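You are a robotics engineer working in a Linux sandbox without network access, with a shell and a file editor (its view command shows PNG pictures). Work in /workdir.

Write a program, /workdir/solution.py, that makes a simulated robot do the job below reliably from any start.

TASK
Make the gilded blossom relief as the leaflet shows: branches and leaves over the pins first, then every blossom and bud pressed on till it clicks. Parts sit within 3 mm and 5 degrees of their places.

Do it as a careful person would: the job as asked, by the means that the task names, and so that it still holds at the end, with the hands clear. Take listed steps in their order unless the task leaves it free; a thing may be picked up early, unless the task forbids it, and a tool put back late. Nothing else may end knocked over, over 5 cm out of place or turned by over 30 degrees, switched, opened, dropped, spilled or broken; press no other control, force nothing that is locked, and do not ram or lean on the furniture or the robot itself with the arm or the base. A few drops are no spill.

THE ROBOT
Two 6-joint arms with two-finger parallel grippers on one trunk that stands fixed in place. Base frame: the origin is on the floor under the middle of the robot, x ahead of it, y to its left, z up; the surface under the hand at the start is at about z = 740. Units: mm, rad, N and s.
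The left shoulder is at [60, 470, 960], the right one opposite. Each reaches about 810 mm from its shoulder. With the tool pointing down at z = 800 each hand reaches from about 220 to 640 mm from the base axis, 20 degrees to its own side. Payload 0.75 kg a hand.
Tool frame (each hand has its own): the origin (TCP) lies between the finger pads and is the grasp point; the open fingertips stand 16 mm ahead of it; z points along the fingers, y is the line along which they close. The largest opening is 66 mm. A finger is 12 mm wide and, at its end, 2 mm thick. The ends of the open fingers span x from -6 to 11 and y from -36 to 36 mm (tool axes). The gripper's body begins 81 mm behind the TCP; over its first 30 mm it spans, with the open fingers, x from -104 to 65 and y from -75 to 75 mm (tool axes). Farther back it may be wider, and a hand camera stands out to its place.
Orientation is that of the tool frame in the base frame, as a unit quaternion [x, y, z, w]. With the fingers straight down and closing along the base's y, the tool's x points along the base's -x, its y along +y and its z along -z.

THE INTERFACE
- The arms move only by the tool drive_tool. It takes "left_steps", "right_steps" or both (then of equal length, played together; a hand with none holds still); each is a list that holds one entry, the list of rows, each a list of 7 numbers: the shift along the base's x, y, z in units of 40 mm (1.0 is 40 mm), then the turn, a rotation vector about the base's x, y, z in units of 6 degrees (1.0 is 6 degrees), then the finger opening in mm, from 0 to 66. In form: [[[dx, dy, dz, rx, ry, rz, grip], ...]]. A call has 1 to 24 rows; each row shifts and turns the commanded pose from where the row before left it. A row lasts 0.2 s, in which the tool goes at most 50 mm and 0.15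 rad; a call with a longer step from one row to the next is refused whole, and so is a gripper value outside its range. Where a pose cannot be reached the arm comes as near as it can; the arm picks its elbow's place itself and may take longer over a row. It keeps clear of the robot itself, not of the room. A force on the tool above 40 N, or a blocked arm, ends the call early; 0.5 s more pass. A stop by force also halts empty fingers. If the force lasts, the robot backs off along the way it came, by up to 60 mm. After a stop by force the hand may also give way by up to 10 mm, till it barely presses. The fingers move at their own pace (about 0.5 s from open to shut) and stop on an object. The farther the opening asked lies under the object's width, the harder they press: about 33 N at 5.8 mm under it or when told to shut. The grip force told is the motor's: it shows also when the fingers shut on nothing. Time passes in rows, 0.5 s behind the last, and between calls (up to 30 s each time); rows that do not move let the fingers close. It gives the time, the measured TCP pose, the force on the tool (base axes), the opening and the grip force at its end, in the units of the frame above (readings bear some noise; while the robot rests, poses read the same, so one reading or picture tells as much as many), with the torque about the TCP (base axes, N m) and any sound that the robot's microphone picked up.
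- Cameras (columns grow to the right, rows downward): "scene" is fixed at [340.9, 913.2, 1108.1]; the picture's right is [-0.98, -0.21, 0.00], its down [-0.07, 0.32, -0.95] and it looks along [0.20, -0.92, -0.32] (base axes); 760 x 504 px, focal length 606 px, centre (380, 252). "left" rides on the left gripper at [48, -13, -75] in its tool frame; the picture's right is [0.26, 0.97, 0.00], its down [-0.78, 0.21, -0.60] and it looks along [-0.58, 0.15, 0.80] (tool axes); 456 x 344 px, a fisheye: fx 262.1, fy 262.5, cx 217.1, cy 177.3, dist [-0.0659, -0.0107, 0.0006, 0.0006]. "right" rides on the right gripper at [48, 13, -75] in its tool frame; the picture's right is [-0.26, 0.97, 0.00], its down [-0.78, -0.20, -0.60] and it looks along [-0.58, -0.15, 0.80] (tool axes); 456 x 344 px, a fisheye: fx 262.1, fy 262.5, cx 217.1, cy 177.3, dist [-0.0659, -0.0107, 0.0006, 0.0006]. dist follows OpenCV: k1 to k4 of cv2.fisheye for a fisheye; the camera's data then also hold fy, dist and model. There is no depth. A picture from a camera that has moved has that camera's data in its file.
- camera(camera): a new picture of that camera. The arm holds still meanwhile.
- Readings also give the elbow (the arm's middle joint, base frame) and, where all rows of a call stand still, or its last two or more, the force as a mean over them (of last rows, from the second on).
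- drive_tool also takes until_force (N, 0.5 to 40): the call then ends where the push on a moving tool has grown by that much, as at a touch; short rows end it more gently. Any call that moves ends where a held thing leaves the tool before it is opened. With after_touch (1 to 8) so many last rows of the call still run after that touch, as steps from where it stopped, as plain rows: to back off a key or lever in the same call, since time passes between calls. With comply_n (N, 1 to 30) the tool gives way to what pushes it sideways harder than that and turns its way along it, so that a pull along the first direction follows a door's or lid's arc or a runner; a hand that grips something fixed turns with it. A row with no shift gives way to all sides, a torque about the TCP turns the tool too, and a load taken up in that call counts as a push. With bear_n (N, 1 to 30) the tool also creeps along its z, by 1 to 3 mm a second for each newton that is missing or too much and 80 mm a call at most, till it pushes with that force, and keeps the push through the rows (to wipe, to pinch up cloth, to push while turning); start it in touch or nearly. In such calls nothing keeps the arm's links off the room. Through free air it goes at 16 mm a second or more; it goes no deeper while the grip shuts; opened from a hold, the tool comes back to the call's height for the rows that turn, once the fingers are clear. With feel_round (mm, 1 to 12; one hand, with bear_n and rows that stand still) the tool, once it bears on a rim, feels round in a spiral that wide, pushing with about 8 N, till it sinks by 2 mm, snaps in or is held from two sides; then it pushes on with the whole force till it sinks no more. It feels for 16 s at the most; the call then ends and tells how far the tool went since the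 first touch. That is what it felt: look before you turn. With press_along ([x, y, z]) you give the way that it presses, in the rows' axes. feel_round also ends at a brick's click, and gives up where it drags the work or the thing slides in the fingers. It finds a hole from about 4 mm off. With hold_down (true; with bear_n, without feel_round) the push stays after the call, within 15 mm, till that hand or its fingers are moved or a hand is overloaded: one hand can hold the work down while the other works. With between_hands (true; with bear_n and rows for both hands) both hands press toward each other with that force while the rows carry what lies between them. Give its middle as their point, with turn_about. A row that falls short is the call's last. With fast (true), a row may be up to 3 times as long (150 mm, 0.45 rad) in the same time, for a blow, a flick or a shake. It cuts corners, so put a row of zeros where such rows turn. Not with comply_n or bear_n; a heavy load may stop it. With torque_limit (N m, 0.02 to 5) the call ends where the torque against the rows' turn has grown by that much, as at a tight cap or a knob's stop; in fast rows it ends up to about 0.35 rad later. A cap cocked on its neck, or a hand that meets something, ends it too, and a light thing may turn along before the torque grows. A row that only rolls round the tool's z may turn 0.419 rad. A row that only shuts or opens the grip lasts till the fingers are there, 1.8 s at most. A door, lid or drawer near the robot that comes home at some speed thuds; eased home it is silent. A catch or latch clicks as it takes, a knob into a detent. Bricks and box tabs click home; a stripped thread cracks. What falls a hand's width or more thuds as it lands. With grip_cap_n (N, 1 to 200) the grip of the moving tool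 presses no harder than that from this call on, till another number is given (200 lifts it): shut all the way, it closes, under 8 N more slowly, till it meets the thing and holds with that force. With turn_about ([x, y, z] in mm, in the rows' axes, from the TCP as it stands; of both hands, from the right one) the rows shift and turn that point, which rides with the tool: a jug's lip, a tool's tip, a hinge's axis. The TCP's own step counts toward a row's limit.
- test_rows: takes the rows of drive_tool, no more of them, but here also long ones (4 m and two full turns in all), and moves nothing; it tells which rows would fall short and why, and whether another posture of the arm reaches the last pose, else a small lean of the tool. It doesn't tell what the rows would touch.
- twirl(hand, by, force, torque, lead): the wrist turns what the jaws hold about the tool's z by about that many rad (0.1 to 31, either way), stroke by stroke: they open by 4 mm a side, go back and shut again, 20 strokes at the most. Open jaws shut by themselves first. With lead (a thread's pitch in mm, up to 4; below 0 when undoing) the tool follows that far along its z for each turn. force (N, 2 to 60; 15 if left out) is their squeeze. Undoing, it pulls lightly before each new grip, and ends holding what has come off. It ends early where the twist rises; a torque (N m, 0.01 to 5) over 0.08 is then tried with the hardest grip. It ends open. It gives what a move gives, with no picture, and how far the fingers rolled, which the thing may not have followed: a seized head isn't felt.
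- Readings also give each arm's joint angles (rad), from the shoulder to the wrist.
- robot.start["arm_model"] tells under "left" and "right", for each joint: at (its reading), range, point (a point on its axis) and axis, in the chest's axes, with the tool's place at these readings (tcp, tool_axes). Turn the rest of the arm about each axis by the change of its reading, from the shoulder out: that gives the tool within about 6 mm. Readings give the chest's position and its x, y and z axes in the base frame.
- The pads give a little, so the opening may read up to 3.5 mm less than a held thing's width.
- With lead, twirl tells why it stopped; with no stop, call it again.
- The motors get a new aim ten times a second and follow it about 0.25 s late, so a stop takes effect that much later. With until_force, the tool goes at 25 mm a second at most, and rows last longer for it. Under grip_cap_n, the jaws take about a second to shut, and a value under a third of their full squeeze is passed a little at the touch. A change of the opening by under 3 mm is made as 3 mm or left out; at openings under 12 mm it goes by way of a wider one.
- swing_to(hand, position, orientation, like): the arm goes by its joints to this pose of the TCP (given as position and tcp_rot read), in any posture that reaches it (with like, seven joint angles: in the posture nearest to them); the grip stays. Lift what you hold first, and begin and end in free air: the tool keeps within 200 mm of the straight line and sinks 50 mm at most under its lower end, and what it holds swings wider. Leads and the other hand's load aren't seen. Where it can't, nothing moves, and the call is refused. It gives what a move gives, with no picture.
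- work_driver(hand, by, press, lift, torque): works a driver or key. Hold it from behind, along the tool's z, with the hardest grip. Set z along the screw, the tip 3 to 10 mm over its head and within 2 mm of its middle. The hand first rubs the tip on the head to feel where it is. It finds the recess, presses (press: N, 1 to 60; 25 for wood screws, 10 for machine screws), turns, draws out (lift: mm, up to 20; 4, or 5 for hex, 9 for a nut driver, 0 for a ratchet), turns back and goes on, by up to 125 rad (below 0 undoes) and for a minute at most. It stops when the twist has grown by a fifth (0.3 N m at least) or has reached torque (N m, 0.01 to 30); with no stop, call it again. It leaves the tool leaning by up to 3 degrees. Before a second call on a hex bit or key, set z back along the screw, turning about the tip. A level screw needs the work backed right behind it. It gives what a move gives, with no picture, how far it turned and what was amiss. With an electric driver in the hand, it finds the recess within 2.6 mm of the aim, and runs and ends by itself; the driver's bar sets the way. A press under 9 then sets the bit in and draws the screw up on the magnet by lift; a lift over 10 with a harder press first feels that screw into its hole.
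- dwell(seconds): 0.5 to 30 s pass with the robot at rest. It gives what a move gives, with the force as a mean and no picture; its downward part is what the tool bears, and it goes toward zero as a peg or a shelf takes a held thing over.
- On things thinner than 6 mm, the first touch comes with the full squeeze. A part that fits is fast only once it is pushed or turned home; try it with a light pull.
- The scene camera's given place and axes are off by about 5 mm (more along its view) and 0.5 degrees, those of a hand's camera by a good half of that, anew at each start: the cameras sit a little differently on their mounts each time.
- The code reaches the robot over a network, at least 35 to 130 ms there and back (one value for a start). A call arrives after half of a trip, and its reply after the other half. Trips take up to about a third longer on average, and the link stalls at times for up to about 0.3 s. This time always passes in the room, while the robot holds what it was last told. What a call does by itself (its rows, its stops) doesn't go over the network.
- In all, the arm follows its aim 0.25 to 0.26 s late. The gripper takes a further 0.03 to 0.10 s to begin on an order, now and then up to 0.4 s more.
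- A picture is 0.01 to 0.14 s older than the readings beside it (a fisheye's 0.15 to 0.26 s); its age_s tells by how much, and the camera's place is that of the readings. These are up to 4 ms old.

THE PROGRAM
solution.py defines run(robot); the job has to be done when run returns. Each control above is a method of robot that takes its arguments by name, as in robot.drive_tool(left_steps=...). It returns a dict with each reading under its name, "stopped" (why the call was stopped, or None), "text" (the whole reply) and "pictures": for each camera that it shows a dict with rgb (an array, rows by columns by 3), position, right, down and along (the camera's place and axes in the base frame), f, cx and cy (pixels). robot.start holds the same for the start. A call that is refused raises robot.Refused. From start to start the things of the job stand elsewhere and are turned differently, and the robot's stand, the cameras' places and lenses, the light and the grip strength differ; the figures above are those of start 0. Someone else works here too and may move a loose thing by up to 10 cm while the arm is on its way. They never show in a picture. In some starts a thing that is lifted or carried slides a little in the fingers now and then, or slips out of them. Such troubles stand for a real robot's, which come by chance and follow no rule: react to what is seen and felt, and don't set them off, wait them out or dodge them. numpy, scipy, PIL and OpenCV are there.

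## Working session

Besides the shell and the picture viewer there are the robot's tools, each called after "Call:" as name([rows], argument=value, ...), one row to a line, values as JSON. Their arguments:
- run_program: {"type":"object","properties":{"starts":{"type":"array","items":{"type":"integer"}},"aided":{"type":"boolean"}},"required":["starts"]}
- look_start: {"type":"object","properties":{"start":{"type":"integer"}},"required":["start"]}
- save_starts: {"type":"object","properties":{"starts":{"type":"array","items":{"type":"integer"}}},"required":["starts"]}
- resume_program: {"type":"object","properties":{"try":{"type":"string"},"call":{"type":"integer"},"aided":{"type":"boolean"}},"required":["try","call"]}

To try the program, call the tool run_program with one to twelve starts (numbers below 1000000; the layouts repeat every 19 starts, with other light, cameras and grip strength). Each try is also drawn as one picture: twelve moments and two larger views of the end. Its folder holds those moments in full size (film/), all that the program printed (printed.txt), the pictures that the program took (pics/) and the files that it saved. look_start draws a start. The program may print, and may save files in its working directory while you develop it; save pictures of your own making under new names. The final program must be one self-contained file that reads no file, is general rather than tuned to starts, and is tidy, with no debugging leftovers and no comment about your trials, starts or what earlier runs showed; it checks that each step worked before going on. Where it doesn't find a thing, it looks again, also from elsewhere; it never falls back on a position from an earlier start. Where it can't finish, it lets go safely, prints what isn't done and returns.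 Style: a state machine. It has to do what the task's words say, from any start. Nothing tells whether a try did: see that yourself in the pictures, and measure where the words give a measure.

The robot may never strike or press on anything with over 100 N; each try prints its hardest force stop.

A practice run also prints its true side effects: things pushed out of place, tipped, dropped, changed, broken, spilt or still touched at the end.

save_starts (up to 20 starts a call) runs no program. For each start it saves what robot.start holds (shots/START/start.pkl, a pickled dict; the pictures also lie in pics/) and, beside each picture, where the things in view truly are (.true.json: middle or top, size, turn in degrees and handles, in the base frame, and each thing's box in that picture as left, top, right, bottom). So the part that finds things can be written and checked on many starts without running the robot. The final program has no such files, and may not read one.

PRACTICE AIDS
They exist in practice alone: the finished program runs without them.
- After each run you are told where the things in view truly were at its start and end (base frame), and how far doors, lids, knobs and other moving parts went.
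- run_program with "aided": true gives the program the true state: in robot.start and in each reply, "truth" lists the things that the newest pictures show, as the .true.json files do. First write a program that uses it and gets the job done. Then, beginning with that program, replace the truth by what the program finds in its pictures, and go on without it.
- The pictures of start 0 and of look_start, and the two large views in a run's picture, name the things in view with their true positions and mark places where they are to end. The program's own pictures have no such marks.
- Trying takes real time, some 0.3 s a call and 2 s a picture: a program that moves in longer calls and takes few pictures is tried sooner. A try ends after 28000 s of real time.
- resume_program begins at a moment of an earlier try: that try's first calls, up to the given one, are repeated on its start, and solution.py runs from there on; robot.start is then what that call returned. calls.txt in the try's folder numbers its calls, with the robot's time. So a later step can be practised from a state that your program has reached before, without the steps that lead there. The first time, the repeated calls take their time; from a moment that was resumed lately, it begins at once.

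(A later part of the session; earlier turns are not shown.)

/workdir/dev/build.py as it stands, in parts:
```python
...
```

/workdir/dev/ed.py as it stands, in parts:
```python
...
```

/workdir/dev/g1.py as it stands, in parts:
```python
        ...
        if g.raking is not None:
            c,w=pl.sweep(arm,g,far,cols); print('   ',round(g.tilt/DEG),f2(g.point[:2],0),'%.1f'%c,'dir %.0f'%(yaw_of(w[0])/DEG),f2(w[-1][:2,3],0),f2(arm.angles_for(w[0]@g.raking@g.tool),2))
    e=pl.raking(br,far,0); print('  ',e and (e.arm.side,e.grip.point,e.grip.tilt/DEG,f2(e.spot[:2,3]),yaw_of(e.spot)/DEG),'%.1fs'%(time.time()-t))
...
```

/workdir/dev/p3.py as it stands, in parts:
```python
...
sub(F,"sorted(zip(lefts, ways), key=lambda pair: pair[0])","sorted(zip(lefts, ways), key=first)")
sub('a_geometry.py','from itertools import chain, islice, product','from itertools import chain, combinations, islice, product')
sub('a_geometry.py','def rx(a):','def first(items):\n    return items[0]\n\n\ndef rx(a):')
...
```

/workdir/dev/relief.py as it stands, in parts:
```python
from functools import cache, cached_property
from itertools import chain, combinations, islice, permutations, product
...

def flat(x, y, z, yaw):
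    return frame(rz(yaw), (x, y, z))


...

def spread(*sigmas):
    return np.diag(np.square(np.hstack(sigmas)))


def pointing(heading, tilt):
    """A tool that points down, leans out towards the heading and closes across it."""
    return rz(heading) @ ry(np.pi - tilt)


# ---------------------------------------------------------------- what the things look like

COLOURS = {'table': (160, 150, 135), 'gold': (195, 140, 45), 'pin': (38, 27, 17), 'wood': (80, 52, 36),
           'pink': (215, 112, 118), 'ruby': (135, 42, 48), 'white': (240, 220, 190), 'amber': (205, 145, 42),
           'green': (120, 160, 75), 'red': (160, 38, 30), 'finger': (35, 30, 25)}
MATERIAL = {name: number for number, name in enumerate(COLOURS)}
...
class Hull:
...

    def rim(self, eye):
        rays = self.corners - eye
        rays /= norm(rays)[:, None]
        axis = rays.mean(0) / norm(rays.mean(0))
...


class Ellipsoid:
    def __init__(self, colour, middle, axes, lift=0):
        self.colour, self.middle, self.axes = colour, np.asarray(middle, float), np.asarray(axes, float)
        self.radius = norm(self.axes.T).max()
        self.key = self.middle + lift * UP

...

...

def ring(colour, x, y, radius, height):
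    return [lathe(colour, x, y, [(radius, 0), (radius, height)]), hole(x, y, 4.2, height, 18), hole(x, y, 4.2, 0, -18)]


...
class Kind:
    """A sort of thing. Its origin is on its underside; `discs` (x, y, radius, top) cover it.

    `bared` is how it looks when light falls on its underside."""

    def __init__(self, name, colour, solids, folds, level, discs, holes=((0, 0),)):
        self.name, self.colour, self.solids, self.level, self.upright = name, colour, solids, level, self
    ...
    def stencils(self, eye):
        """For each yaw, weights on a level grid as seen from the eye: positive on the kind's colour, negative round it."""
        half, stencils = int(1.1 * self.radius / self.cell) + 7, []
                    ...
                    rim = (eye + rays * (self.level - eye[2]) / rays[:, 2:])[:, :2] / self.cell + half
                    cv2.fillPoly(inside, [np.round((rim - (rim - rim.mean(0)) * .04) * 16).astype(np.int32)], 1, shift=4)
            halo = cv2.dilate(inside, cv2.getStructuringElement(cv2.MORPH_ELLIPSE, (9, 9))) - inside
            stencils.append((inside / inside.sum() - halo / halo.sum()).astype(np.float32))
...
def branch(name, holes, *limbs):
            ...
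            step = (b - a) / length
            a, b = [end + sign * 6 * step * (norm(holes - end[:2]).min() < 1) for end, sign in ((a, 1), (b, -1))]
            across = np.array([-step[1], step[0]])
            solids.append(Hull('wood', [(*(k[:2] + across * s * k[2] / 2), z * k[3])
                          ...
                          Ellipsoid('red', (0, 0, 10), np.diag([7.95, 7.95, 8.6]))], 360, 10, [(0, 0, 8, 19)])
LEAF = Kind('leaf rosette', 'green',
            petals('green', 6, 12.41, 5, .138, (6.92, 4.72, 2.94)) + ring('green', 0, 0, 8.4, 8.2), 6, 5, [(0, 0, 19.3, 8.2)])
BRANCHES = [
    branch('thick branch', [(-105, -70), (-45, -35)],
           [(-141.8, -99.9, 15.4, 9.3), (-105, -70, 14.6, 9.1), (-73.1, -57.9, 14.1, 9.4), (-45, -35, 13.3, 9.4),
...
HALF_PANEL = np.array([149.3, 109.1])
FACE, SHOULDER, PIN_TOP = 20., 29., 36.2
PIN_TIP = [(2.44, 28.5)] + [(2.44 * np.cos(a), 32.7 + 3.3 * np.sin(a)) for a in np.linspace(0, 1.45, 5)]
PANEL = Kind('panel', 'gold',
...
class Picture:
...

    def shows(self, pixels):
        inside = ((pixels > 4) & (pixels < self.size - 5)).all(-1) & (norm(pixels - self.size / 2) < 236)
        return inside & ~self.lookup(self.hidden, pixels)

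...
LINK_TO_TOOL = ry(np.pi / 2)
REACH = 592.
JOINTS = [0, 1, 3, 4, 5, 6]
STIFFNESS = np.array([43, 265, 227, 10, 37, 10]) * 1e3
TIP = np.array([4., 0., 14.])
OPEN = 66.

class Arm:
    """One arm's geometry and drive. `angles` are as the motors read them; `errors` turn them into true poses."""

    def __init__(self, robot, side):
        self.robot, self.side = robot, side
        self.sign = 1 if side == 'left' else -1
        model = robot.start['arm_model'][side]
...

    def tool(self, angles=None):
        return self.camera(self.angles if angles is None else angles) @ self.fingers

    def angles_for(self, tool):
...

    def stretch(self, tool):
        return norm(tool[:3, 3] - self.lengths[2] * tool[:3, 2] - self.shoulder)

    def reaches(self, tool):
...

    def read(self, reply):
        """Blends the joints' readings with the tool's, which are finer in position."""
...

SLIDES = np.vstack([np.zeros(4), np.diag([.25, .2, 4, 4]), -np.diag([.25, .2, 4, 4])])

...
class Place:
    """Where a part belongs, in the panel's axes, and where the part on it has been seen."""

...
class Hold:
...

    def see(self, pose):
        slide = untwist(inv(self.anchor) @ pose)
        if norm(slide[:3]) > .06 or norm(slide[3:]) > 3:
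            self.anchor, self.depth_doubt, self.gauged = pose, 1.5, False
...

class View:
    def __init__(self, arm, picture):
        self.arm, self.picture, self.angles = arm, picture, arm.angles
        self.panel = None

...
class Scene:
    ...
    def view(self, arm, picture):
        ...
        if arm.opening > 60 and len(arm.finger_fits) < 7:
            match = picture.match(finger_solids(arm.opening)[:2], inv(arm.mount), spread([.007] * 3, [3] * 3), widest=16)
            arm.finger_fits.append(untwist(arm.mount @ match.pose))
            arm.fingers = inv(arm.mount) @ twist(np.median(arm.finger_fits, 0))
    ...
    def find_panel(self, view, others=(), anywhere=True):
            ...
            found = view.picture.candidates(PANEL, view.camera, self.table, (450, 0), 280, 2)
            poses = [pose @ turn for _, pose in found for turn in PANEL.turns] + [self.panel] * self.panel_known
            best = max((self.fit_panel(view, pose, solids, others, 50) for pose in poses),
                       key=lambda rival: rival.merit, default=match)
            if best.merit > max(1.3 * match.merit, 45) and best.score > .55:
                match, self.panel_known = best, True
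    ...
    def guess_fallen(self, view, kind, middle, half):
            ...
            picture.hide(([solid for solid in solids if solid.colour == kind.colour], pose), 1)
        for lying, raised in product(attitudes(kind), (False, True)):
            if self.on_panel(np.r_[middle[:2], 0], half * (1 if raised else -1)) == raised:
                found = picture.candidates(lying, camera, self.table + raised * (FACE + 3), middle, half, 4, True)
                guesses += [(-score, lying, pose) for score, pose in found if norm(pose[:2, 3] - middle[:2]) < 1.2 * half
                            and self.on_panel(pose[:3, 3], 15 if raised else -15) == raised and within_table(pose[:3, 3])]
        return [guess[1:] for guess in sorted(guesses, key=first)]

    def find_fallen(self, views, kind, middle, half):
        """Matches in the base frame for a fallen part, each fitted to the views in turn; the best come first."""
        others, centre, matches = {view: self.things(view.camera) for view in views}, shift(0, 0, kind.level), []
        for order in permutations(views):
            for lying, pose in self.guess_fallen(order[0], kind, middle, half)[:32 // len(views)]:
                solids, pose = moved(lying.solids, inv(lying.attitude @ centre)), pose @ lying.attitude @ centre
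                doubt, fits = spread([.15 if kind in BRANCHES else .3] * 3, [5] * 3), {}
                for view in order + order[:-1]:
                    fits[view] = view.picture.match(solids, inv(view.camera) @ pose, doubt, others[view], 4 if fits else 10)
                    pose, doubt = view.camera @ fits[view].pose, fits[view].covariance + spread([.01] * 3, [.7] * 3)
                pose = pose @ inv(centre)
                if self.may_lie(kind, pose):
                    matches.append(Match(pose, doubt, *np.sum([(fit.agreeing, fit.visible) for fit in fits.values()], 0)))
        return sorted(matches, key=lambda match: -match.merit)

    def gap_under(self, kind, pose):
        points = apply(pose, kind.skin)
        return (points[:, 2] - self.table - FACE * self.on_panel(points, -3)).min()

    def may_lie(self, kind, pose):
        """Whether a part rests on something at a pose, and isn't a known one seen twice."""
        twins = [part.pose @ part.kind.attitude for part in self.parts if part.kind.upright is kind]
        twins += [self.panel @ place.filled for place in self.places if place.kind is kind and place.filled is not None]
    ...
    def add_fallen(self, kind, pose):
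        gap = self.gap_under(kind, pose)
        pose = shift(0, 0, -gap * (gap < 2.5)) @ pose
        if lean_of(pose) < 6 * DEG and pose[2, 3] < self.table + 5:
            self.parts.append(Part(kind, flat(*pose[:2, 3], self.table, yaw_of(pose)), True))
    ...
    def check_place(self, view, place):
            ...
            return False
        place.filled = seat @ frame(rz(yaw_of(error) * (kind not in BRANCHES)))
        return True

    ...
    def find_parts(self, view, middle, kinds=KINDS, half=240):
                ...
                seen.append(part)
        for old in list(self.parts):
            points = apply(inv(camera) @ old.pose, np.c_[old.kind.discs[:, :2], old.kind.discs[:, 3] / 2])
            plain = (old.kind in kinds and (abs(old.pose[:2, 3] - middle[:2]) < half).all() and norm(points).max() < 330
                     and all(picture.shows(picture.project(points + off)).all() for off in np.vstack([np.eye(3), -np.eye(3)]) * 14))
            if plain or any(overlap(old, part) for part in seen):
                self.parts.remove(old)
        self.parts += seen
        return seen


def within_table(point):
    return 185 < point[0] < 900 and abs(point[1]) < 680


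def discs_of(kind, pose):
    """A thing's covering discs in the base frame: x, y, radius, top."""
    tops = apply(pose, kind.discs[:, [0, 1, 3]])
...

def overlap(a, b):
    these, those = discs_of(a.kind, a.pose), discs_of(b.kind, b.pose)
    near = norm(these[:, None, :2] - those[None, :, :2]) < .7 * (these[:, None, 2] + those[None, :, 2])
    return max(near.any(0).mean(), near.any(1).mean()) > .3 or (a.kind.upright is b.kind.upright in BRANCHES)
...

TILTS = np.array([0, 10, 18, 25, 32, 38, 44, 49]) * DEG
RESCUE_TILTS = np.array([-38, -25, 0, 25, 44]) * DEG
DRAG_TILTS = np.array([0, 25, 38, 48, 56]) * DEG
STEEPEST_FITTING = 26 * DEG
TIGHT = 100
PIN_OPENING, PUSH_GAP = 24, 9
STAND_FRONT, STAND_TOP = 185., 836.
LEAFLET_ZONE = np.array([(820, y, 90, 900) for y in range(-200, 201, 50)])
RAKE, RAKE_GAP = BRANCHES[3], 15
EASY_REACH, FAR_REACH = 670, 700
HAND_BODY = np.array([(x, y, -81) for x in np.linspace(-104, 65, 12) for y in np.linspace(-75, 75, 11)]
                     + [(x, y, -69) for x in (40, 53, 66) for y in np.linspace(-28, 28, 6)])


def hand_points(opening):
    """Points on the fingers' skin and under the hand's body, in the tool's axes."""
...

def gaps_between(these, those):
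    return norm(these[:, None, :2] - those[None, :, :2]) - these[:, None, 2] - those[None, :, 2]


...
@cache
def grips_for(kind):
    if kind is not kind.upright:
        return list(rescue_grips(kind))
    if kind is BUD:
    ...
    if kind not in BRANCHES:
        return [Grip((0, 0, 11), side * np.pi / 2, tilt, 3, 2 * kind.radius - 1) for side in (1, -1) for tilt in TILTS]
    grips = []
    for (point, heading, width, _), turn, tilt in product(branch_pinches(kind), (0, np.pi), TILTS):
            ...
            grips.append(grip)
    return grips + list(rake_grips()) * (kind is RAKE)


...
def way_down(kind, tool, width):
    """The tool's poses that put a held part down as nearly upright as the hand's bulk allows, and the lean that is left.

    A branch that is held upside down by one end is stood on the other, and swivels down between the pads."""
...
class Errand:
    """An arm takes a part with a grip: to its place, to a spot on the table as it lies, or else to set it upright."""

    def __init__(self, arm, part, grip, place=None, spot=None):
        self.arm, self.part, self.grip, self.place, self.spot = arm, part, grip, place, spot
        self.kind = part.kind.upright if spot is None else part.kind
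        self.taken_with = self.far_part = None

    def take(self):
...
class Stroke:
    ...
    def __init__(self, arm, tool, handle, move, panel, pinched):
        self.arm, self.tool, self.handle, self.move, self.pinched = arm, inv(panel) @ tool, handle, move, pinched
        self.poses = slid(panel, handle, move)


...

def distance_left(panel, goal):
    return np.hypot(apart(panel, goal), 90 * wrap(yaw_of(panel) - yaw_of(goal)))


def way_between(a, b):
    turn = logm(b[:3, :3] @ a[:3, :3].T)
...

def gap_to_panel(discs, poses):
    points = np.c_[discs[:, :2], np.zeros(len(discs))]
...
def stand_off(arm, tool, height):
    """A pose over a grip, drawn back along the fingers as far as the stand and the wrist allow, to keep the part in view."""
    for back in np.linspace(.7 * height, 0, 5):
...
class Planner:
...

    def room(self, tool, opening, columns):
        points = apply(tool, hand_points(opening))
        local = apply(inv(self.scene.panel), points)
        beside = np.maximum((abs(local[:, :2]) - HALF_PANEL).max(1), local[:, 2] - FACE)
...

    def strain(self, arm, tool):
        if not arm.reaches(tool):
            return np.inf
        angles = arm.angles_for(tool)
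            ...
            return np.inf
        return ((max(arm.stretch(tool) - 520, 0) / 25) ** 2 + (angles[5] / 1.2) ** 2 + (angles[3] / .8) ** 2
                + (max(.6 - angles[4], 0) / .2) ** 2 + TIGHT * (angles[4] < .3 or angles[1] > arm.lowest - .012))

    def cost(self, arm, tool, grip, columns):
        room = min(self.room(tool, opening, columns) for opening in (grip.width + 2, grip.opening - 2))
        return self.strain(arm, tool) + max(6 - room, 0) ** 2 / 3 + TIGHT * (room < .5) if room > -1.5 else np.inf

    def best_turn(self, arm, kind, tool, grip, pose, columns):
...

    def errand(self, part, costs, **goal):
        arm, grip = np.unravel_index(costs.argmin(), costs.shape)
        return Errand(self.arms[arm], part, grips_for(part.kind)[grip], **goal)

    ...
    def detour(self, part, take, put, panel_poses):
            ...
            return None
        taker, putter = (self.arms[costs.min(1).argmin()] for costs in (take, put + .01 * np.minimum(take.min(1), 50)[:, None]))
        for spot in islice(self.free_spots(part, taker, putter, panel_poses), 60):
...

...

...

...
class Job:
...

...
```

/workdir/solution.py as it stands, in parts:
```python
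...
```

View /workdir/dev/a.png

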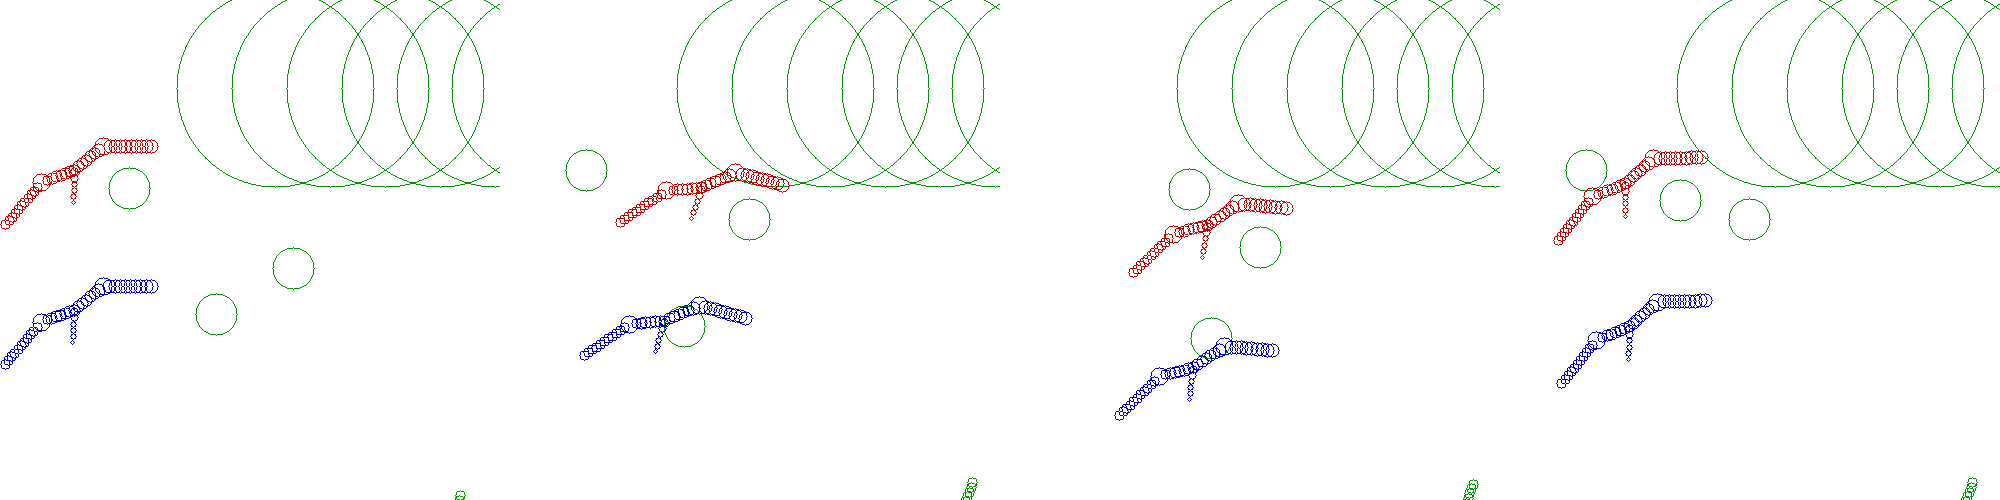

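```bash
cd /workdir/dev; python3 - <<'E'
from ed import *
sub('f_plan',"LEAFLET_ZONE = np.array([(820, y, 90, 900) for y in range(-200, 201, 50)])","LEAFLET_ZONE = np.array([(805, y, 90, 900) for y in range(-200, 201, 50)])")
between('f_plan',"    def sweep(self,","    def jam(self,",'''    def sweep(self, arm, grip, far_part, columns, setbacks):
        """The cost of raking a part in with a grip on the branch, and the part's poses on the way."""
        ways, spot, obstacles = [], far_part.pose[:2, 3], np.vstack([columns, LEAFLET_ZONE])
        for turn in np.arange(-.9, 1, .1):
            length = RAKE_GAP + min((arm.distance(spot) - EASY_REACH) / np.cos(turn), 150)
            start = flat(*spot, self.scene.table, arm.bearing(spot) + np.pi + turn)
            way = [start @ shift(step, 0, 0) for step in (0, *np.linspace(4, length, 4))]
            strains = [self.cost(arm, pose @ grip.raking @ grip.tool, grip, columns) for pose in way]
            jams = [self.jam(RAKE, pose @ grip.raking, obstacles) + self.jam(far_part.kind, pose, obstacles)
                    for pose in way]
            cost = np.mean(strains) + np.mean(jams) + self.jam(RAKE, start @ grip.raking, obstacles)
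            ways.append((cost + (turn / .4) ** 2 + self.chance.uniform(0, 2 * setbacks), way))
        return min(ways, key=first)

    def raking(self, branch, far_part, setbacks):
        """An errand that takes the branch by one end to rake a far part in, or else lays it where that can be done."""
        columns, take = self.columns(branch, far_part), self.taking(branch, setbacks)
        put = np.array([[np.inf if grip.raking is None else self.sweep(arm, grip, far_part, columns, setbacks)[0]
                         for grip in grips_for(RAKE)] for arm in self.arms])
        if self.scene.on_panel(branch.pose[:3, 3]) or (take + put).min() >= put.min() + TIGHT + 40:
            return self.detour(branch, take, put, [self.scene.panel])
        return self.errand(branch, take + put, far_part=far_part)

''')
sub('f_plan','''    """An arm takes a part with a grip: to its place, to a spot on the table as it lies, or else to set it upright."""

    def __init__(self, arm, part, grip, place=None, spot=None):
        self.arm, self.part, self.grip, self.place, self.spot = arm, part, grip, place, spot
        self.kind = part.kind.upright if spot is None else part.kind
        self.taken_with = self.far_part = None
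''','''    """An arm takes a part with a grip: to its place, to a spot on the table as it lies, to rake in a far part,
    or else to set it upright."""

    def __init__(self, arm, part, grip, place=None, spot=None, far_part=None):
        self.arm, self.part, self.grip = arm, part, grip
        self.place, self.spot, self.far_part = place, spot, far_part
        self.kind = part.kind.upright if spot is None else part.kind
        self.taken_with = None
''')
sub('d_arm',"""    def read(self, reply):""","""    def distance(self, point):
        return norm(point[:2] - self.shoulder[:2])

    def read(self, reply):""")
sub('f_plan',"np.array([norm((point - arm.shoulder)[:2]) for arm in (taker, putter)])","np.array([taker.distance(point), putter.distance(point)])")
sub('g_job',"norm((point[:2] - arm.shoulder[:2])) - 80","arm.distance(point) - 80")
sub('g_job',"far = min(norm(part.pose[:2, 3] - arm.shoulder[:2]) for arm in self.arms) > FAR_REACH","far = min(other.distance(part.pose[:2, 3]) for other in self.arms) > FAR_REACH")
sub('g_job',"self.planner.sweep(arm, grip, part, self.planner.columns(part))[1]","self.planner.sweep(arm, grip, part, self.planner.columns(part), self.setbacks)[1]")
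E
sed -i 's/pl.sweep(arm,g,far,cols)/pl.sweep(arm,g,far,cols,0)/; s/for xy in .*:$/for xy in (837,367),(860,420),(820,310),(700,70),(690,40),(750,170):/' g1.py; python3 build.py; python3 g1.py | grep -v inf | cut -c1-110 | tail -n +10; awk 'length>120{print FILENAME": "FNR": "length}' src/*.py
```

```text
(837, 367) 783
    32 [-63 13] 8.5 dir 121 [752 509] [-0.20 -0.21 0.54 -0.11 0.69 0.13]
    38 [-63 13] 48.5 dir 127 [739 499] [-0.23 -0.24 0.66 0.00 0.50 -0.08]
    44 [-63 13] 111.4 dir 121 [752 509] [-0.19 -0.31 0.86 -0.34 0.28 0.36]
    32 [68 18] 8.8 dir -142 [707 265] [-0.05 -0.20 0.53 0.01 0.69 -0.09]
    38 [68 18] 15.4 dir -136 [718 252] [-0.09 -0.29 0.76 0.21 0.46 -0.38]
    44 [68 18] 97.9 dir -136 [718 252] [-0.09 -0.33 0.88 0.42 0.28 -0.59]
   ('left', (np.float64(-10.24839062497815), np.float64(2.9288565041468972), 4.5), np.float64(18.0), '[335.0 1
   then left (np.float64(68.44889378448879), np.float64(18.252009857845415), 4.5) 32.0 True
(860, 420) 801
    38 [-63 13] 9.5 dir 125 [766 555] [-0.12 -0.19 0.54 -0.16 0.57 0.17]
    44 [-63 13] 70.9 dir 125 [766 555] [-0.12 -0.24 0.71 -0.28 0.36 0.29]
    38 [68 18] 9.2 dir -132 [750 297] [-0.02 -0.21 0.58 0.18 0.55 -0.35]
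    44 [68 18] 50.7 dir -132 [750 297] [-0.02 -0.26 0.74 0.33 0.35 -0.50]
   ('left', (np.float64(-10.24839062497815), np.float64(2.9288565041468972), 4.5), np.float64(18.0), '[335.0 1
   then left (np.float64(68.44889378448879), np.float64(18.252009857845415), 4.5) 38.0 True
(820, 310) 776
    32 [-63 13] 58.2 dir 117 [746 458] [-0.27 -0.25 0.63 -0.12 0.65 0.13]
    38 [-63 13] 98.9 dir 117 [746 458] [-0.27 -0.31 0.79 -0.19 0.44 0.21]
    44 [-63 13] 161.9 dir 117 [746 458] [-0.27 -0.34 0.91 -0.38 0.25 0.39]
    32 [68 18] 36.0 dir -140 [693 205] [-0.16 -0.27 0.66 0.13 0.63 -0.30]
    38 [68 18] 56.8 dir -140 [693 205] [-0.16 -0.32 0.82 0.23 0.43 -0.40]
    44 [68 18] 119.7 dir -140 [693 205] [-0.17 -0.35 0.94 0.47 0.26 -0.64]
   ('left', (np.float64(-10.24839062497815), np.float64(2.9288565041468972), 4.5), np.float64(18.0), '[335.0 1
   then left (np.float64(68.44889378448879), np.float64(18.252009857845415), 4.5) 32.0 True
(700, 70) 754
    32 [-63 13] 27.0 dir 96 [683 220] [-0.63 -0.35 0.83 -0.13 0.54 0.15]
    38 [-63 13] 63.3 dir 119 [646 167] [-0.76 -0.20 0.57 0.42 0.63 -0.75]
    44 [-63 13] 113.2 dir 125 [639 157] [-0.80 -0.16 0.53 0.66 0.63 -1.05]
    32 [68 18] 50.9 dir 177 [589 77] [-0.38 -0.20 0.53 -0.31 0.75 0.49]
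    38 [68 18] 53.1 dir 171 [595 87] [-0.33 -0.19 0.54 -0.51 0.69 0.77]
    44 [68 18] 53.8 dir 171 [595 87] [-0.32 -0.23 0.68 -0.75 0.55 1.01]
    49 [68 18] 75.5 dir 165 [600 96] [-0.28 -0.16 0.58 -0.93 0.64 1.24]
   ('left', (np.float64(-10.24839062497815), np.float64(2.9288565041468972), 4.5), np.float64(18.0), '[410.0 2
   then left (np.float64(-63.322756914006376), np.float64(12.558446125926785), 4.5) 32.0 True
(690, 40) 762
    32 [-63 13] 10.6 dir 94 [678 203] [-0.67 -0.31 0.76 -0.13 0.58 0.14]
    38 [-63 13] 62.4 dir 111 [644 158] [-0.77 -0.24 0.65 0.33 0.55 -0.57]
    44 [-63 13] 133.1 dir 117 [635 147] [-0.81 -0.21 0.64 0.62 0.51 -0.94]
    32 [68 18] 52.1 dir -174 [555 26] [-0.48 -0.28 0.68 -0.12 0.62 0.13]
    38 [68 18] 58.2 dir 174 [570 52] [-0.41 -0.23 0.62 -0.44 0.60 0.62]
    44 [68 18] 42.1 dir 169 [577 63] [-0.36 -0.19 0.60 -0.71 0.58 0.95]
   ('left', (np.float64(-10.24839062497815), np.float64(2.9288565041468972), 4.5), np.float64(18.0), '[410.0 2
   then left (np.float64(-63.322756914006376), np.float64(12.558446125926785), 4.5) 32.0 True
(750, 170) 752
    32 [-63 13] 146.0 dir 105 [712 312] [-0.48 -0.36 0.85 -0.14 0.53 0.15]
    38 [-63 13] 180.1 dir 128 [683 256] [-0.61 -0.21 0.60 0.43 0.62 -0.76]
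    44 [-63 13] 160.1 dir 134 [678 245] [-0.65 -0.17 0.55 0.67 0.62 -1.07]
    49 [-63 13] 161.0 dir 134 [678 245] [-0.67 -0.20 0.66 0.91 0.54 -1.30]
    32 [68 18] 138.9 dir -152 [620 101] [-0.36 -0.37 0.88 0.15 0.52 -0.33]
    38 [68 18] 151.8 dir 179 [646 171] [-0.19 -0.20 0.57 -0.52 0.68 0.78]
    44 [68 18] 152.6 dir 179 [646 171] [-0.17 -0.24 0.71 -0.77 0.55 1.02]
    49 [68 18] 155.1 dir 174 [650 181] [-0.13 -0.17 0.61 -0.95 0.63 1.26]
   ('left', (np.float64(-10.24839062497815), np.float64(2.9288565041468972), 4.5), np.float64(18.0), '[335.0 1
   then left (np.float64(68.44889378448879), np.float64(18.252009857845415), 4.5) 32.0 True
src/b_shapes.py: 109: 123
src/b_shapes.py: 117: 121
src/b_shapes.py: 175: 126
src/e_scene.py: 97: 121
src/e_scene.py: 185: 121
src/e_scene.py: 186: 122
src/e_scene.py: 197: 124
src/e_scene.py: 201: 122
src/e_scene.py: 295: 132
src/f_plan.py: 128: 121
src/f_plan.py: 202: 125
src/f_plan.py: 316: 128
src/f_plan.py: 324: 123
src/f_plan.py: 330: 124
src/f_plan.py: 337: 121
src/f_plan.py: 449: 121
src/g_job.py: 190: 125
src/g_job.py: 258: 121
src/g_job.py: 588: 125
```

```bash
cd /workdir/dev; cat replay.py; cat lint.py | head -40; rm -rf src_036; cp -r src src_036
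```

```text
"""dev only: feeds a job with the replies of an earlier run"""
import pickle,glob
from dbg import *
import relief as R
from rec import load,folder
class Done(Exception): pass
class Replay:
    class Refused(Exception): pass
    def __init__(s,run,first=0):
        s.log=load(run); s.start=s.log[0][2]; s.n=first
    def __getattr__(s,name):
        def call(**k):
            s.n+=1
            if s.n>=len(s.log) or s.log[s.n][0]!=name: raise Done(s.n,name)
            return s.log[s.n][2]
        return call
import ast,builtins,sys,re
s=open('/workdir/dev/relief.py').read(); t=ast.parse(s)
defs=set(dir(builtins))
for n in ast.walk(t):
    if isinstance(n,(ast.FunctionDef,ast.ClassDef)): defs.add(n.name)
    elif isinstance(n,ast.arg): defs.add(n.arg)
    elif isinstance(n,ast.Name) and isinstance(n.ctx,ast.Store): defs.add(n.id)
    elif isinstance(n,ast.alias): defs.add((n.asname or n.name).split('.')[0])
used={n.id for n in ast.walk(t) if isinstance(n,ast.Name) and isinstance(n.ctx,ast.Load)}
print('undefined',used-defs)
attrs={n.attr for n in ast.walk(t) if isinstance(n,ast.Attribute) and isinstance(n.ctx,ast.Load)}
st={n.attr for n in ast.walk(t) if isinstance(n,ast.Attribute) and isinstance(n.ctx,ast.Store)}
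print('unused',sorted(d for d in (defs-set(dir(builtins)))|st if d not in used and d not in attrs))
print('attrs?',sorted(a for a in attrs if a not in st and a not in defs and not any(hasattr(o,a) for o in map(eval,'__import__("numpy") __import__("numpy").ndarray __import__("numpy").linalg __import__("cv2") list str dict'.split()))))
print('long lines',sum(len(l)>120 for l in s.split('\n')),'lines',s.count('\n'))
```

```bash
cd /workdir/dev; cat > golden.py <<'E'
"""dev only: python3 golden.py <module file> <tag> runs...: commands that a version gives on logged replies"""
import sys,pickle,importlib.util,numpy as np,time
from rec import load
spec=importlib.util.spec_from_file_location('m',sys.argv[1]); R=importlib.util.module_from_spec(spec); spec.loader.exec_module(R)
class Done(Exception): pass
class Replay:
    class Refused(Exception): pass
    def __init__(s,run): s.log=load(run); s.start=s.log[0][2]; s.n=0; s.cmds=[]
    def __getattr__(s,name):
        def call(**k):
            s.n+=1; s.cmds.append((name,k))
            if s.n>=len(s.log) or s.log[s.n][0]!=name: raise Done(s.n,name)
            return s.log[s.n][2]
        return call
def diff(a,b):
    for i,((n,k),(m,l)) in enumerate(zip(a,b)):
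        if n!=m or k.keys()!=l.keys(): return i
        for key in k:
            if key.endswith('steps') and (np.shape(k[key])!=np.shape(l[key]) or abs(np.array(k[key])-l[key]).max()>1e-6): return i
    return None if len(a)==len(b) else min(len(a),len(b))
for run in sys.argv[3:]:
    r=Replay(run); t=time.time()
    try: R.run(r)
    except Done as e: pass
    pickle.dump(r.cmds,open('/tmp/gold_%s_%s.pkl'%(sys.argv[2],run),'wb'))
    try: ref=diff(r.cmds,pickle.load(open('/tmp/gold_ref_%s.pkl'%run,'rb')))
    except FileNotFoundError: ref='-'
    print(run,len(r.cmds),'of',len(r.log)-1,'first diff to log',diff(r.cmds,[l[:2] for l in r.log[1:]]),'to ref',ref,'%.0fs'%(time.time()-t),flush=True)
E
cp relief.py /tmp/ref_relief.py; (python3 golden.py /tmp/ref_relief.py ref 032_start45 032_start44 > /tmp/g1.txt 2>&1 &  python3 golden.py /tmp/ref_relief.py ref 032_start41 032_start47 > /tmp/g2.txt 2>&1; wait); cat /tmp/g1.txt /tmp/g2.txt
```

```text
The relief is made.
032_start45 1150 of 1150 first diff to log None to ref None 82s
The relief is made.
032_start44 1142 of 1142 first diff to log None to ref None 45s
The relief is made.
032_start41 1312 of 1312 first diff to log None to ref None 184s
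The relief is made.
032_start47 1290 of 1290 first diff to log None to ref None 47s
```

```bash
cd /workdir/dev; python3 - <<'E'
from ed import *
# ---- a
sub('a_geometry','from functools import cache','''"""Makes the gilded blossom relief.

The hand cameras find the panel and the parts by laying solid models of them on the pictures, and the same fits keep
the arms calibrated. The panel is drawn within reach, the branches and the leaf rosettes are threaded over its pins,
every blossom and bud is pressed on till it clicks, and the panel is pushed back. `Job` is the state machine.

Lengths are in mm, angles in rad and forces in N. A pose is a 4 x 4 matrix, in the base frame unless told otherwise.
"""
from functools import cache''')
sub('a_geometry','''def flat(x, y, z, yaw):
''','''def flat(x, y, z, yaw):
    """A level pose."""
''')
sub('a_geometry','''def spread(*sigmas):
''','''def spread(*sigmas):
    """A covariance from standard deviations."""
''')
sub('a_geometry','''    return rz(heading) @ ry(np.pi - tilt)
''','''    return rz(heading) @ ry(np.pi - tilt)


def way_between(a, b):
    """Evenly spaced poses from one to another."""
    turn = logm(b[:3, :3] @ a[:3, :3].T)
    return [frame(expm(turn * share) @ a[:3, :3], a[:3, 3] + (b - a)[:3, 3] * share) for share in np.linspace(0, 1, 8)]
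''')
between('f_plan','def way_between(a, b):','def gap_to_panel(','')
# ---- b
sub('b_shapes','''    def rim(self, eye):
        rays = self.corners - eye''','''    def rim(self, eye):
        """The outline as seen from a point."""
        rays = self.corners - eye''')
sub('b_shapes','''class Ellipsoid:
''','''class Ellipsoid:
    """A solid like `Hull`, given by its middle and its half axes."""

''')
sub('b_shapes','''def ring(colour, x, y, radius, height):
    return [lathe(colour, x, y, [(radius, 0), (radius, height)]), hole(x, y, 4.2, height, 18), hole(x, y, 4.2, 0, -18)]
''','''def ring(colour, x, y, radius, height):
    return [lathe(colour, x, y, [(radius, 0), (radius, height)]), hole(x, y, 4.2, height, 18), hole(x, y, 4.2, 0, -18)]
''')
sub('b_shapes','''    """A sort of thing. Its origin is on its underside; `discs` (x, y, radius, top) cover it.

    `bared` is how it looks when light falls on its underside."""
''','''    """A sort of thing. Its origin is on its underside; `discs` (x, y, radius, top) cover it.

    It looks alike in `folds` turns, and its colour shows at about the height `level`. `skin` is points on it, and
    `bared` is how it looks when light falls on its underside."""
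''')
sub('b_shapes','''"""For each yaw, weights on a level grid as seen from the eye: positive on the kind's colour, negative round it."""''','''"""For each yaw, weights on a level grid as the eye sees it: over 0 on the kind's colour, under 0 round it."""''')
sub('b_shapes','''                    cv2.fillPoly(inside, [np.round((rim - (rim - rim.mean(0)) * .04) * 16).astype(np.int32)], 1, shift=4)
''','''                    rim = rim - (rim - rim.mean(0)) * .04
                    cv2.fillPoly(inside, [np.round(rim * 16).astype(np.int32)], 1, shift=4)
''')
sub('b_shapes','''            a, b = [end + sign * 6 * step * (norm(holes - end[:2]).min() < 1) for end, sign in ((a, 1), (b, -1))]
''','''            a, b = [end + inset * step if norm(holes - end[:2]).min() < 1 else end for end, inset in ((a, 6), (b, -6))]
''')
sub('b_shapes','''LEAF = Kind('leaf rosette', 'green',
            petals('green', 6, 12.41, 5, .138, (6.92, 4.72, 2.94)) + ring('green', 0, 0, 8.4, 8.2), 6, 5, [(0, 0, 19.3, 8.2)])
''','''LEAF = Kind('leaf rosette', 'green',
            petals('green', 6, 12.41, 5, .138, (6.92, 4.72, 2.94)) + ring('green', 0, 0, 8.4, 8.2),
            6, 5, [(0, 0, 19.3, 8.2)])
''')
sub('b_shapes','''FACE, SHOULDER, PIN_TOP = 20., 29., 36.2
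''','''FACE, SHOULDER, PIN_TOP = 20., 29., 36.2  # heights over the table: the panel, the step in a pin, a pin's tip
''')
# ---- c
sub('c_vision','''    def shows(self, pixels):
''','''    def shows(self, pixels):
        """Which pixels lie within the lens's circle and aren't hidden."""
''')
# ---- d
sub('d_arm','''REACH = 592.
JOINTS = [0, 1, 3, 4, 5, 6]
STIFFNESS = np.array([43, 265, 227, 10, 37, 10]) * 1e3
TIP = np.array([4., 0., 14.])
''','''REACH = 592.  # of the wrist, from the shoulder
JOINTS = [0, 1, 3, 4, 5, 6]  # the readings that belong to the six joints
STIFFNESS = np.array([43, 265, 227, 10, 37, 10]) * 1e3  # N mm / rad
TIP = np.array([4., 0., 14.])  # between the fingertips, in the tool's axes
''')
sub('d_arm','''    """One arm's geometry and drive. `angles` are as the motors read them; `errors` turn them into true poses."""
''','''    """One arm's geometry and drive.

    `angles` are as the motors read them, and `aim` is what the motors were last told. `errors` (six of the joints,
    six of the camera's mount) turn readings into true poses; `fingers` is the tool's pose in the camera's axes."""
''')
sub('d_arm','''    def tool(self, angles=None):
''','''    def tool(self, angles=None):
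        """Where the tool truly is."""
''')
sub('d_arm','''    def stretch(self, tool):
''','''    def stretch(self, tool):
        """How far the wrist is from the shoulder."""
''')
# ---- e
sub('e_scene','''SLIDES = np.vstack(''','''# Ways in which a part may slide in the fingers: a lean, a turn, and shifts along the tool's x and z.
SLIDES = np.vstack(''')
sub('e_scene','''    """Where a part belongs, in the panel's axes, and where the part on it has been seen."""''','''    """Where a part belongs, in the panel's axes; `filled` is the pose in which a part has been seen there."""''')
sub('e_scene','''    def see(self, pose):
''','''    def see(self, pose):
        """Takes a fitted pose; a part that has slid gets a new anchor."""
''')
sub('e_scene','''class View:
''','''class View:
    """A picture, with the arm's angles when it was taken and, once found, the panel's pose as it shows it."""

''')
sub('e_scene','''            match = picture.match(finger_solids(arm.opening)[:2], inv(arm.mount), spread([.007] * 3, [3] * 3), widest=16)
''','''            wedges = finger_solids(arm.opening)[:2]
            match = picture.match(wedges, inv(arm.mount), spread([.007] * 3, [3] * 3), widest=16)
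''')
sub('e_scene','''            poses = [pose @ turn for _, pose in found for turn in PANEL.turns] + [self.panel] * self.panel_known
''','''            poses = [pose @ turn for _, pose in found for turn in PANEL.turns]
            if self.panel_known:
                poses.append(self.panel)
''')
between('e_scene','        for lying, raised in product(attitudes(kind), (False, True)):','    def gap_under(','''        for lying, raised in product(attitudes(kind), (False, True)):
            floor, side = (self.table + (FACE + 3), 1) if raised else (self.table, -1)
            if self.on_panel(np.r_[middle[:2], 0], side * half) != raised:
                continue
            for score, pose in picture.candidates(lying, camera, floor, middle, half, 4, True):
                point = pose[:3, 3]
                if (norm(point[:2] - middle[:2]) < 1.2 * half and self.on_panel(point, side * 15) == raised
                        and within_table(point)):
                    guesses.append((-score, lying, pose))
        return [guess[1:] for guess in sorted(guesses, key=first)]

    def find_fallen(self, views, kind, middle, half):
        """Matches in the base frame for a fallen part, each fitted to the views in turn; the best come first."""
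        others, centre, matches = {view: self.things(view.camera) for view in views}, shift(0, 0, kind.level), []
        for order in permutations(views):
            for lying, pose in self.guess_fallen(order[0], kind, middle, half)[:32 // len(views)]:
                solids, pose = moved(lying.solids, inv(lying.attitude @ centre)), pose @ lying.attitude @ centre
                doubt, fits = spread([.15 if kind in BRANCHES else .3] * 3, [5] * 3), {}
                for view in order + order[:-1]:
                    widest = 4 if fits else 10
                    fits[view] = view.picture.match(solids, inv(view.camera) @ pose, doubt, others[view], widest)
                    pose, doubt = view.camera @ fits[view].pose, fits[view].covariance + spread([.01] * 3, [.7] * 3)
                pose = pose @ inv(centre)
                if self.may_lie(kind, pose):
                    agreeing, visible = np.sum([(fit.agreeing, fit.visible) for fit in fits.values()], 0)
                    matches.append(Match(pose, doubt, agreeing, visible))
        return sorted(matches, key=lambda match: -match.merit)

''')
sub('e_scene','''        gap = self.gap_under(kind, pose)
        pose = shift(0, 0, -gap * (gap < 2.5)) @ pose
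''','''        """Adds a loose part in any attitude; one that seems to hover just over its floor is set down on it."""
        gap = self.gap_under(kind, pose)
        if gap < 2.5:
            pose = shift(0, 0, -gap) @ pose
''')
sub('e_scene','''        place.filled = seat @ frame(rz(yaw_of(error) * (kind not in BRANCHES)))
''','''        place.filled = seat if kind in BRANCHES else seat @ frame(rz(yaw_of(error)))
''')
between('e_scene','''        for old in list(self.parts):''','def within_table(','''        for old in list(self.parts):
            sought = old.kind in kinds and (abs(old.pose[:2, 3] - middle[:2]) < half).all()
            if (sought and in_plain_view(view, old)) or any(overlap(old, part) for part in seen):
                self.parts.remove(old)
        self.parts += seen
        return seen


def in_plain_view(view, part):
    """Whether a part lies so near and so well within a picture that it can't be overlooked."""
    points = apply(inv(view.camera) @ part.pose, np.c_[part.kind.discs[:, :2], part.kind.discs[:, 3] / 2])
    return norm(points).max() < 330 and all(view.picture.shows(view.picture.project(points + off)).all()
                                            for off in np.vstack([np.eye(3), -np.eye(3)]) * 14)


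''')
sub('e_scene','''def overlap(a, b):
''','''def overlap(a, b):
    """Whether two parts must be the same one."""
''')
# ---- f
between('f_plan',"TILTS = np.array([0, 10, 18","def hand_points(",'''TILTS = np.array([0, 10, 18, 25, 32, 38, 44, 49]) * DEG
RESCUE_TILTS = np.array([-38, -25, 0, 25, 44]) * DEG
DRAG_TILTS = np.array([0, 25, 38, 48, 56]) * DEG
STEEPEST_FITTING = 26 * DEG
TIGHT = 100  # the cost of a pose that is only a last resort
PIN_OPENING, PUSH_GAP = 24, 9
RAKE, RAKE_GAP = BRANCHES[3], 15
EASY_REACH, FAR_REACH = 670, 700  # level distances from a shoulder
STAND_FRONT, STAND_TOP = 185., 836.  # the robot's own base plate
LEAFLET_ZONE = np.array([(805, y, 90, 900) for y in range(-200, 201, 50)])  # discs over the table's far middle
HAND_BODY = np.array([(x, y, -81) for x in np.linspace(-104, 65, 12) for y in np.linspace(-75, 75, 11)]
                     + [(x, y, -69) for x in (40, 53, 66) for y in np.linspace(-28, 28, 6)])


''')
sub('f_plan','''def gaps_between(these, those):
''','''def gaps_between(these, those):
    """The level gaps between two sets of discs."""
''')
sub('f_plan','''def grips_for(kind):
''','''def grips_for(kind):
    """The ways to hold a kind; a leaning tool reaches farther."""
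''')
sub('f_plan','''        return [Grip((0, 0, 11), side * np.pi / 2, tilt, 3, 2 * kind.radius - 1) for side in (1, -1) for tilt in TILTS]
''','''        return [Grip((0, 0, 11), side * np.pi / 2, tilt, 3, 2 * kind.radius - 1) for side in (1, -1) for tilt in TILTS]
''')
sub('f_plan',"    return grips + list(rake_grips()) * (kind is RAKE)\n","    return grips + list(rake_grips()) if kind is RAKE else grips\n")
sub('f_plan','''    """The tool's poses that put a held part down as nearly upright as the hand's bulk allows, and the lean that is left.
''','''    """The tool's poses that put a held part down as nearly upright as the hand's bulk allows, and the lean left.
''')
sub('f_plan','''def distance_left(panel, goal):
''','''def distance_left(panel, goal):
    """How far the panel is from a pose, with its turn counted in."""
''')
sub('f_plan','''    """A pose over a grip, drawn back along the fingers as far as the stand and the wrist allow, to keep the part in view."""''','''    """A pose over a grip, drawn back along the fingers where the stand and the wrist allow, with the part in view."""''')
sub('f_plan','''    def room(self, tool, opening, columns):
''','''    def room(self, tool, opening, columns):
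        """The least gap between the hand and the things round it."""
''')
sub('f_plan','''    def strain(self, arm, tool):
''','''    def strain(self, arm, tool):
        """How awkward a pose is for an arm."""
''')
sub('f_plan','''        return ((max(arm.stretch(tool) - 520, 0) / 25) ** 2 + (angles[5] / 1.2) ** 2 + (angles[3] / .8) ** 2
                + (max(.6 - angles[4], 0) / .2) ** 2 + TIGHT * (angles[4] < .3 or angles[1] > arm.lowest - .012))
''','''        at_limit = angles[4] < .3 or angles[1] > arm.lowest - .012
        return ((max(arm.stretch(tool) - 520, 0) / 25) ** 2 + (angles[5] / 1.2) ** 2 + (angles[3] / .8) ** 2
                + (max(.6 - angles[4], 0) / .2) ** 2 + (TIGHT if at_limit else 0))
''')
sub('f_plan','''        return self.strain(arm, tool) + max(6 - room, 0) ** 2 / 3 + TIGHT * (room < .5) if room > -1.5 else np.inf
''','''        if room <= -1.5:
            return np.inf
        return self.strain(arm, tool) + max(6 - room, 0) ** 2 / 3 + (TIGHT if room < .5 else 0)
''')
sub('f_plan','''    def errand(self, part, costs, **goal):
''','''    def errand(self, part, costs, **goal):
        """The errand with the cheapest arm and grip."""
''')
sub('f_plan','''        taker, putter = (self.arms[costs.min(1).argmin()] for costs in (take, put + .01 * np.minimum(take.min(1), 50)[:, None]))
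''','''        taker = self.arms[take.min(1).argmin()]
        putter = self.arms[(put.min(1) + .01 * np.minimum(take.min(1), 50)).argmin()]
''')
between('f_plan','    def dragging(self, part):','    def sweep(','''    def dragging(self, part):
        """An arm and two tool poses, in a part's axes, between which the fingertips draw it out to be gripped."""
        columns, starts, ends = self.columns(part), [], []
        for arm, (x, y, radius, top) in product(self.arms, discs_of(part.kind, part.pose)[::3]):
            bearing = arm.bearing((x, y))
            for share, swing, tilt in product((0, .35, .6, .8), (0, .6, -.6), DRAG_TILTS):
                point = [x, y, top] - share * radius * rz(bearing)[:, 0]
                grip, eased = (Grip(point, bearing + swing, lean, top, 0, 40 * share, 4)
                               for lean in (tilt, min(tilt, .75)))
                starts.append((grip.cost + self.cost(arm, grip.tool, grip, columns), arm, grip.tool, eased.tool))
        cost, arm, start, eased = min(starts, key=first)
        own = [grip.cost for grip in grips_for(part.kind)]
        for way, length in product(CIRCLE[::2], (12, 22, 40)):
            moves = [shift(*way * step, 0) for step in np.linspace(0, length, 6)]
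            jam = np.diff([self.jam(part.kind, move @ part.pose, columns) for move in moves]).clip(0).sum()
            if jam < 5 and arm.reaches(moves[-1] @ eased):
                grasp = (self.costs(part.kind, moves[-1] @ part.pose, part) + own).min()
                ends.append((min(grasp, 2 * TIGHT) + 5 * jam + self.chance.uniform(0, 3), moves[-1] @ eased))
        if not ends or cost == np.inf:
            return None
        return arm, inv(part.pose) @ start, inv(part.pose) @ min(ends, key=first)[1]

''')
sub('f_plan','''                grip = Grip(start + 3 * UP, along + side * np.pi / 2 + skew, tilt, start[2], 0, 20 * pinched * skew ** 2)
                tools, opening = [grip.tool, shift(move) @ grip.tool], PIN_OPENING * pinched
''','''                grip = Grip(start + 3 * UP, along + side * np.pi / 2 + skew, tilt, start[2], 0, skew_cost * skew ** 2)
                tools = [grip.tool, shift(move) @ grip.tool]
''')
sub('f_plan','''            skews = (0, .4, -.4) if pinched else (0, .5, 1, 1.5, -.5, -1, -1.5)
''','')
sub('f_plan','''        lefts = [distance_left(slid(panel, *way[:2])[-1], goal) for way in ways]
''','''        lefts = [distance_left(slid(panel, *way[:2])[-1], goal) for way in ways]
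        if pinched:
            opening, least_room, skew_cost, skews = PIN_OPENING, .5, 20, (0, .4, -.4)
        else:
            opening, least_room, skew_cost, skews = 0, 5, 0, (0, .5, 1, 1.5, -.5, -1, -1.5)
''')
sub('f_plan',"self.room(grip.tool, opening, columns) > (.5 if pinched else 5)","self.room(grip.tool, opening, columns) > least_room")
sub('f_plan','''        self.poses = slid(panel, handle, move)
''','''        self.opening, self.gap = (PIN_OPENING, 0) if pinched else (0, PUSH_GAP)
        self.poses = slid(panel, handle, move)
''')
E
python3 build.py; python3 lint.py; grep -n "" src/g_job.py | sed -n '345,420p'
```

```text
undefined set()
unused ['_', '__str__']
attrs? ['as_matrix', 'as_rotvec', 'default_rng', 'drive_tool', 'from_matrix', 'from_quat', 'uniform']
long lines 3 lines 2158
345:        if self.setbacks > MOST_SETBACKS:
346:            self.trouble = self.trouble or 'too many tries in a row went wrong'
347:        if self.trouble:
348:            return self.put_back
349:        waiting = [[place for place in self.scene.places if place.kind is kind and place.filled is None]
350:                   for kind in STEPS[self.step]]
351:        if not any(waiting):
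352:            return self.inspect
353:        for places in filter(None, waiting):
354:            self.errand = self.planner.fitting(places, self.setbacks)
355:            if self.errand:
356:                return self.pick
357:        self.use(self.nearer_arm(self.scene.panel[:3, 3]))
358:        self.find_panel()
359:        return self.setback(self.search) if self.missing() else self.drag
360:
361:    def drag(self):
362:        """Draws a part that can't be gripped out of its corner, or nearer to the arm, and looks for it anew."""
363:        stuck = [part for part in self.scene.parts if part.kind.upright in STEPS[self.step]]
364:        part = stuck[self.setbacks % len(stuck)]
365:        arm, start, end = self.planner.dragging(part) or [None] * 3
366:        far = min(other.distance(part.pose[:2, 3]) for other in self.arms) > FAR_REACH
367:        if far and part.kind.upright is LEAF and (arm is None or self.setbacks > 1):
368:            return self.plan_rake(part)
369:        if arm:
370:            self.use(arm)
371:            arm.grip = OPEN
372:            self.travel(stand_off(arm, part.pose @ start, CLEAR))
373:        if arm and self.scene.refit(self.look(), part, .5):
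374:            tool, arm.grip = part.pose @ start, 0
375:            if self.settle(stand_off(arm, tool, 14), 2.5) and self.settle(shift(0, 0, 3) @ tool, .8):
376:                arm.move([shift(0, 0, -5) @ part.pose @ pose for pose in way_between(start, end)], 2, free=False)
377:        self.scene.parts.remove(part)
378:        return self.lose(part.kind, part.pose)
379:
380:    def plan_rake(self, far_part):
381:        """A rosette beyond the fingers' reach is raked in with a branch, which comes off its pins for that."""
382:        scene = self.scene
383:        for place in scene.places:
384:            if place.kind is RAKE and place.filled is not None:
385:                scene.parts.append(Part(RAKE, scene.panel @ place.filled, True))
386:                place.filled = None
387:        for branch in [part for part in scene.parts if part.kind is RAKE]:
388:            self.errand = self.planner.raking(branch, far_part, self.setbacks)
389:            if self.errand:
390:                return self.pick
391:        return self.setback(self.choose)
392:
393:    def rake(self):
394:        """Lays the branch's free end behind the far part and draws that in."""
395:        arm, grip, part = self.arm, self.errand.grip, self.errand.far_part
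396:        way = self.planner.sweep(arm, grip, part, self.planner.columns(part), self.setbacks)[1]
397:        tools = [pose @ grip.raking @ inv(self.hold.pose) for pose in way]
398:        self.travel(shift(0, 0, CLEAR) @ tools[0])
399:        if self.settle(shift(0, 0, 18) @ tools[0], 2.5):
400:            arm.move(tools, 5, free=False)
401:            part.pose, part.known = way[-1] @ shift(-RAKE_GAP, 0, 0) @ inv(way[0]) @ part.pose, False
402:        return self.setback(self.set_down)
403:
404:    def pick(self):
405:        errand, scene = self.errand, self.scene
406:        arm, part, grip = errand.arm, errand.part, errand.grip
407:        self.use(arm)
408:        for height, opening in ((CLEAR, OPEN), (27, grip.opening + 2), (0, grip.opening)):
409:            tool = self.planner.best_turn(arm, part.kind, grip.tool, grip, part.pose, self.planner.columns(part))[1]
410:            if tool is None:
411:                return self.setback(self.plan_pull)
412:            arm.grip, above = opening, stand_off(arm, tool, height) if height else shift(0, 0, 9) @ tool
413:            if height == CLEAR:
414:                self.travel(above)
415:            elif not (self.settle(above, 2.5) and (height or self.settle(tool, 1))):
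416:                return self.setback(self.plan_pull)
417:            if height and not scene.refit(self.look(), part, .55 if part.known else .75):
418:                scene.parts.remove(part)
419:                return self.lose(part.kind, part.pose)
420:        arm.set_grip(0)
```

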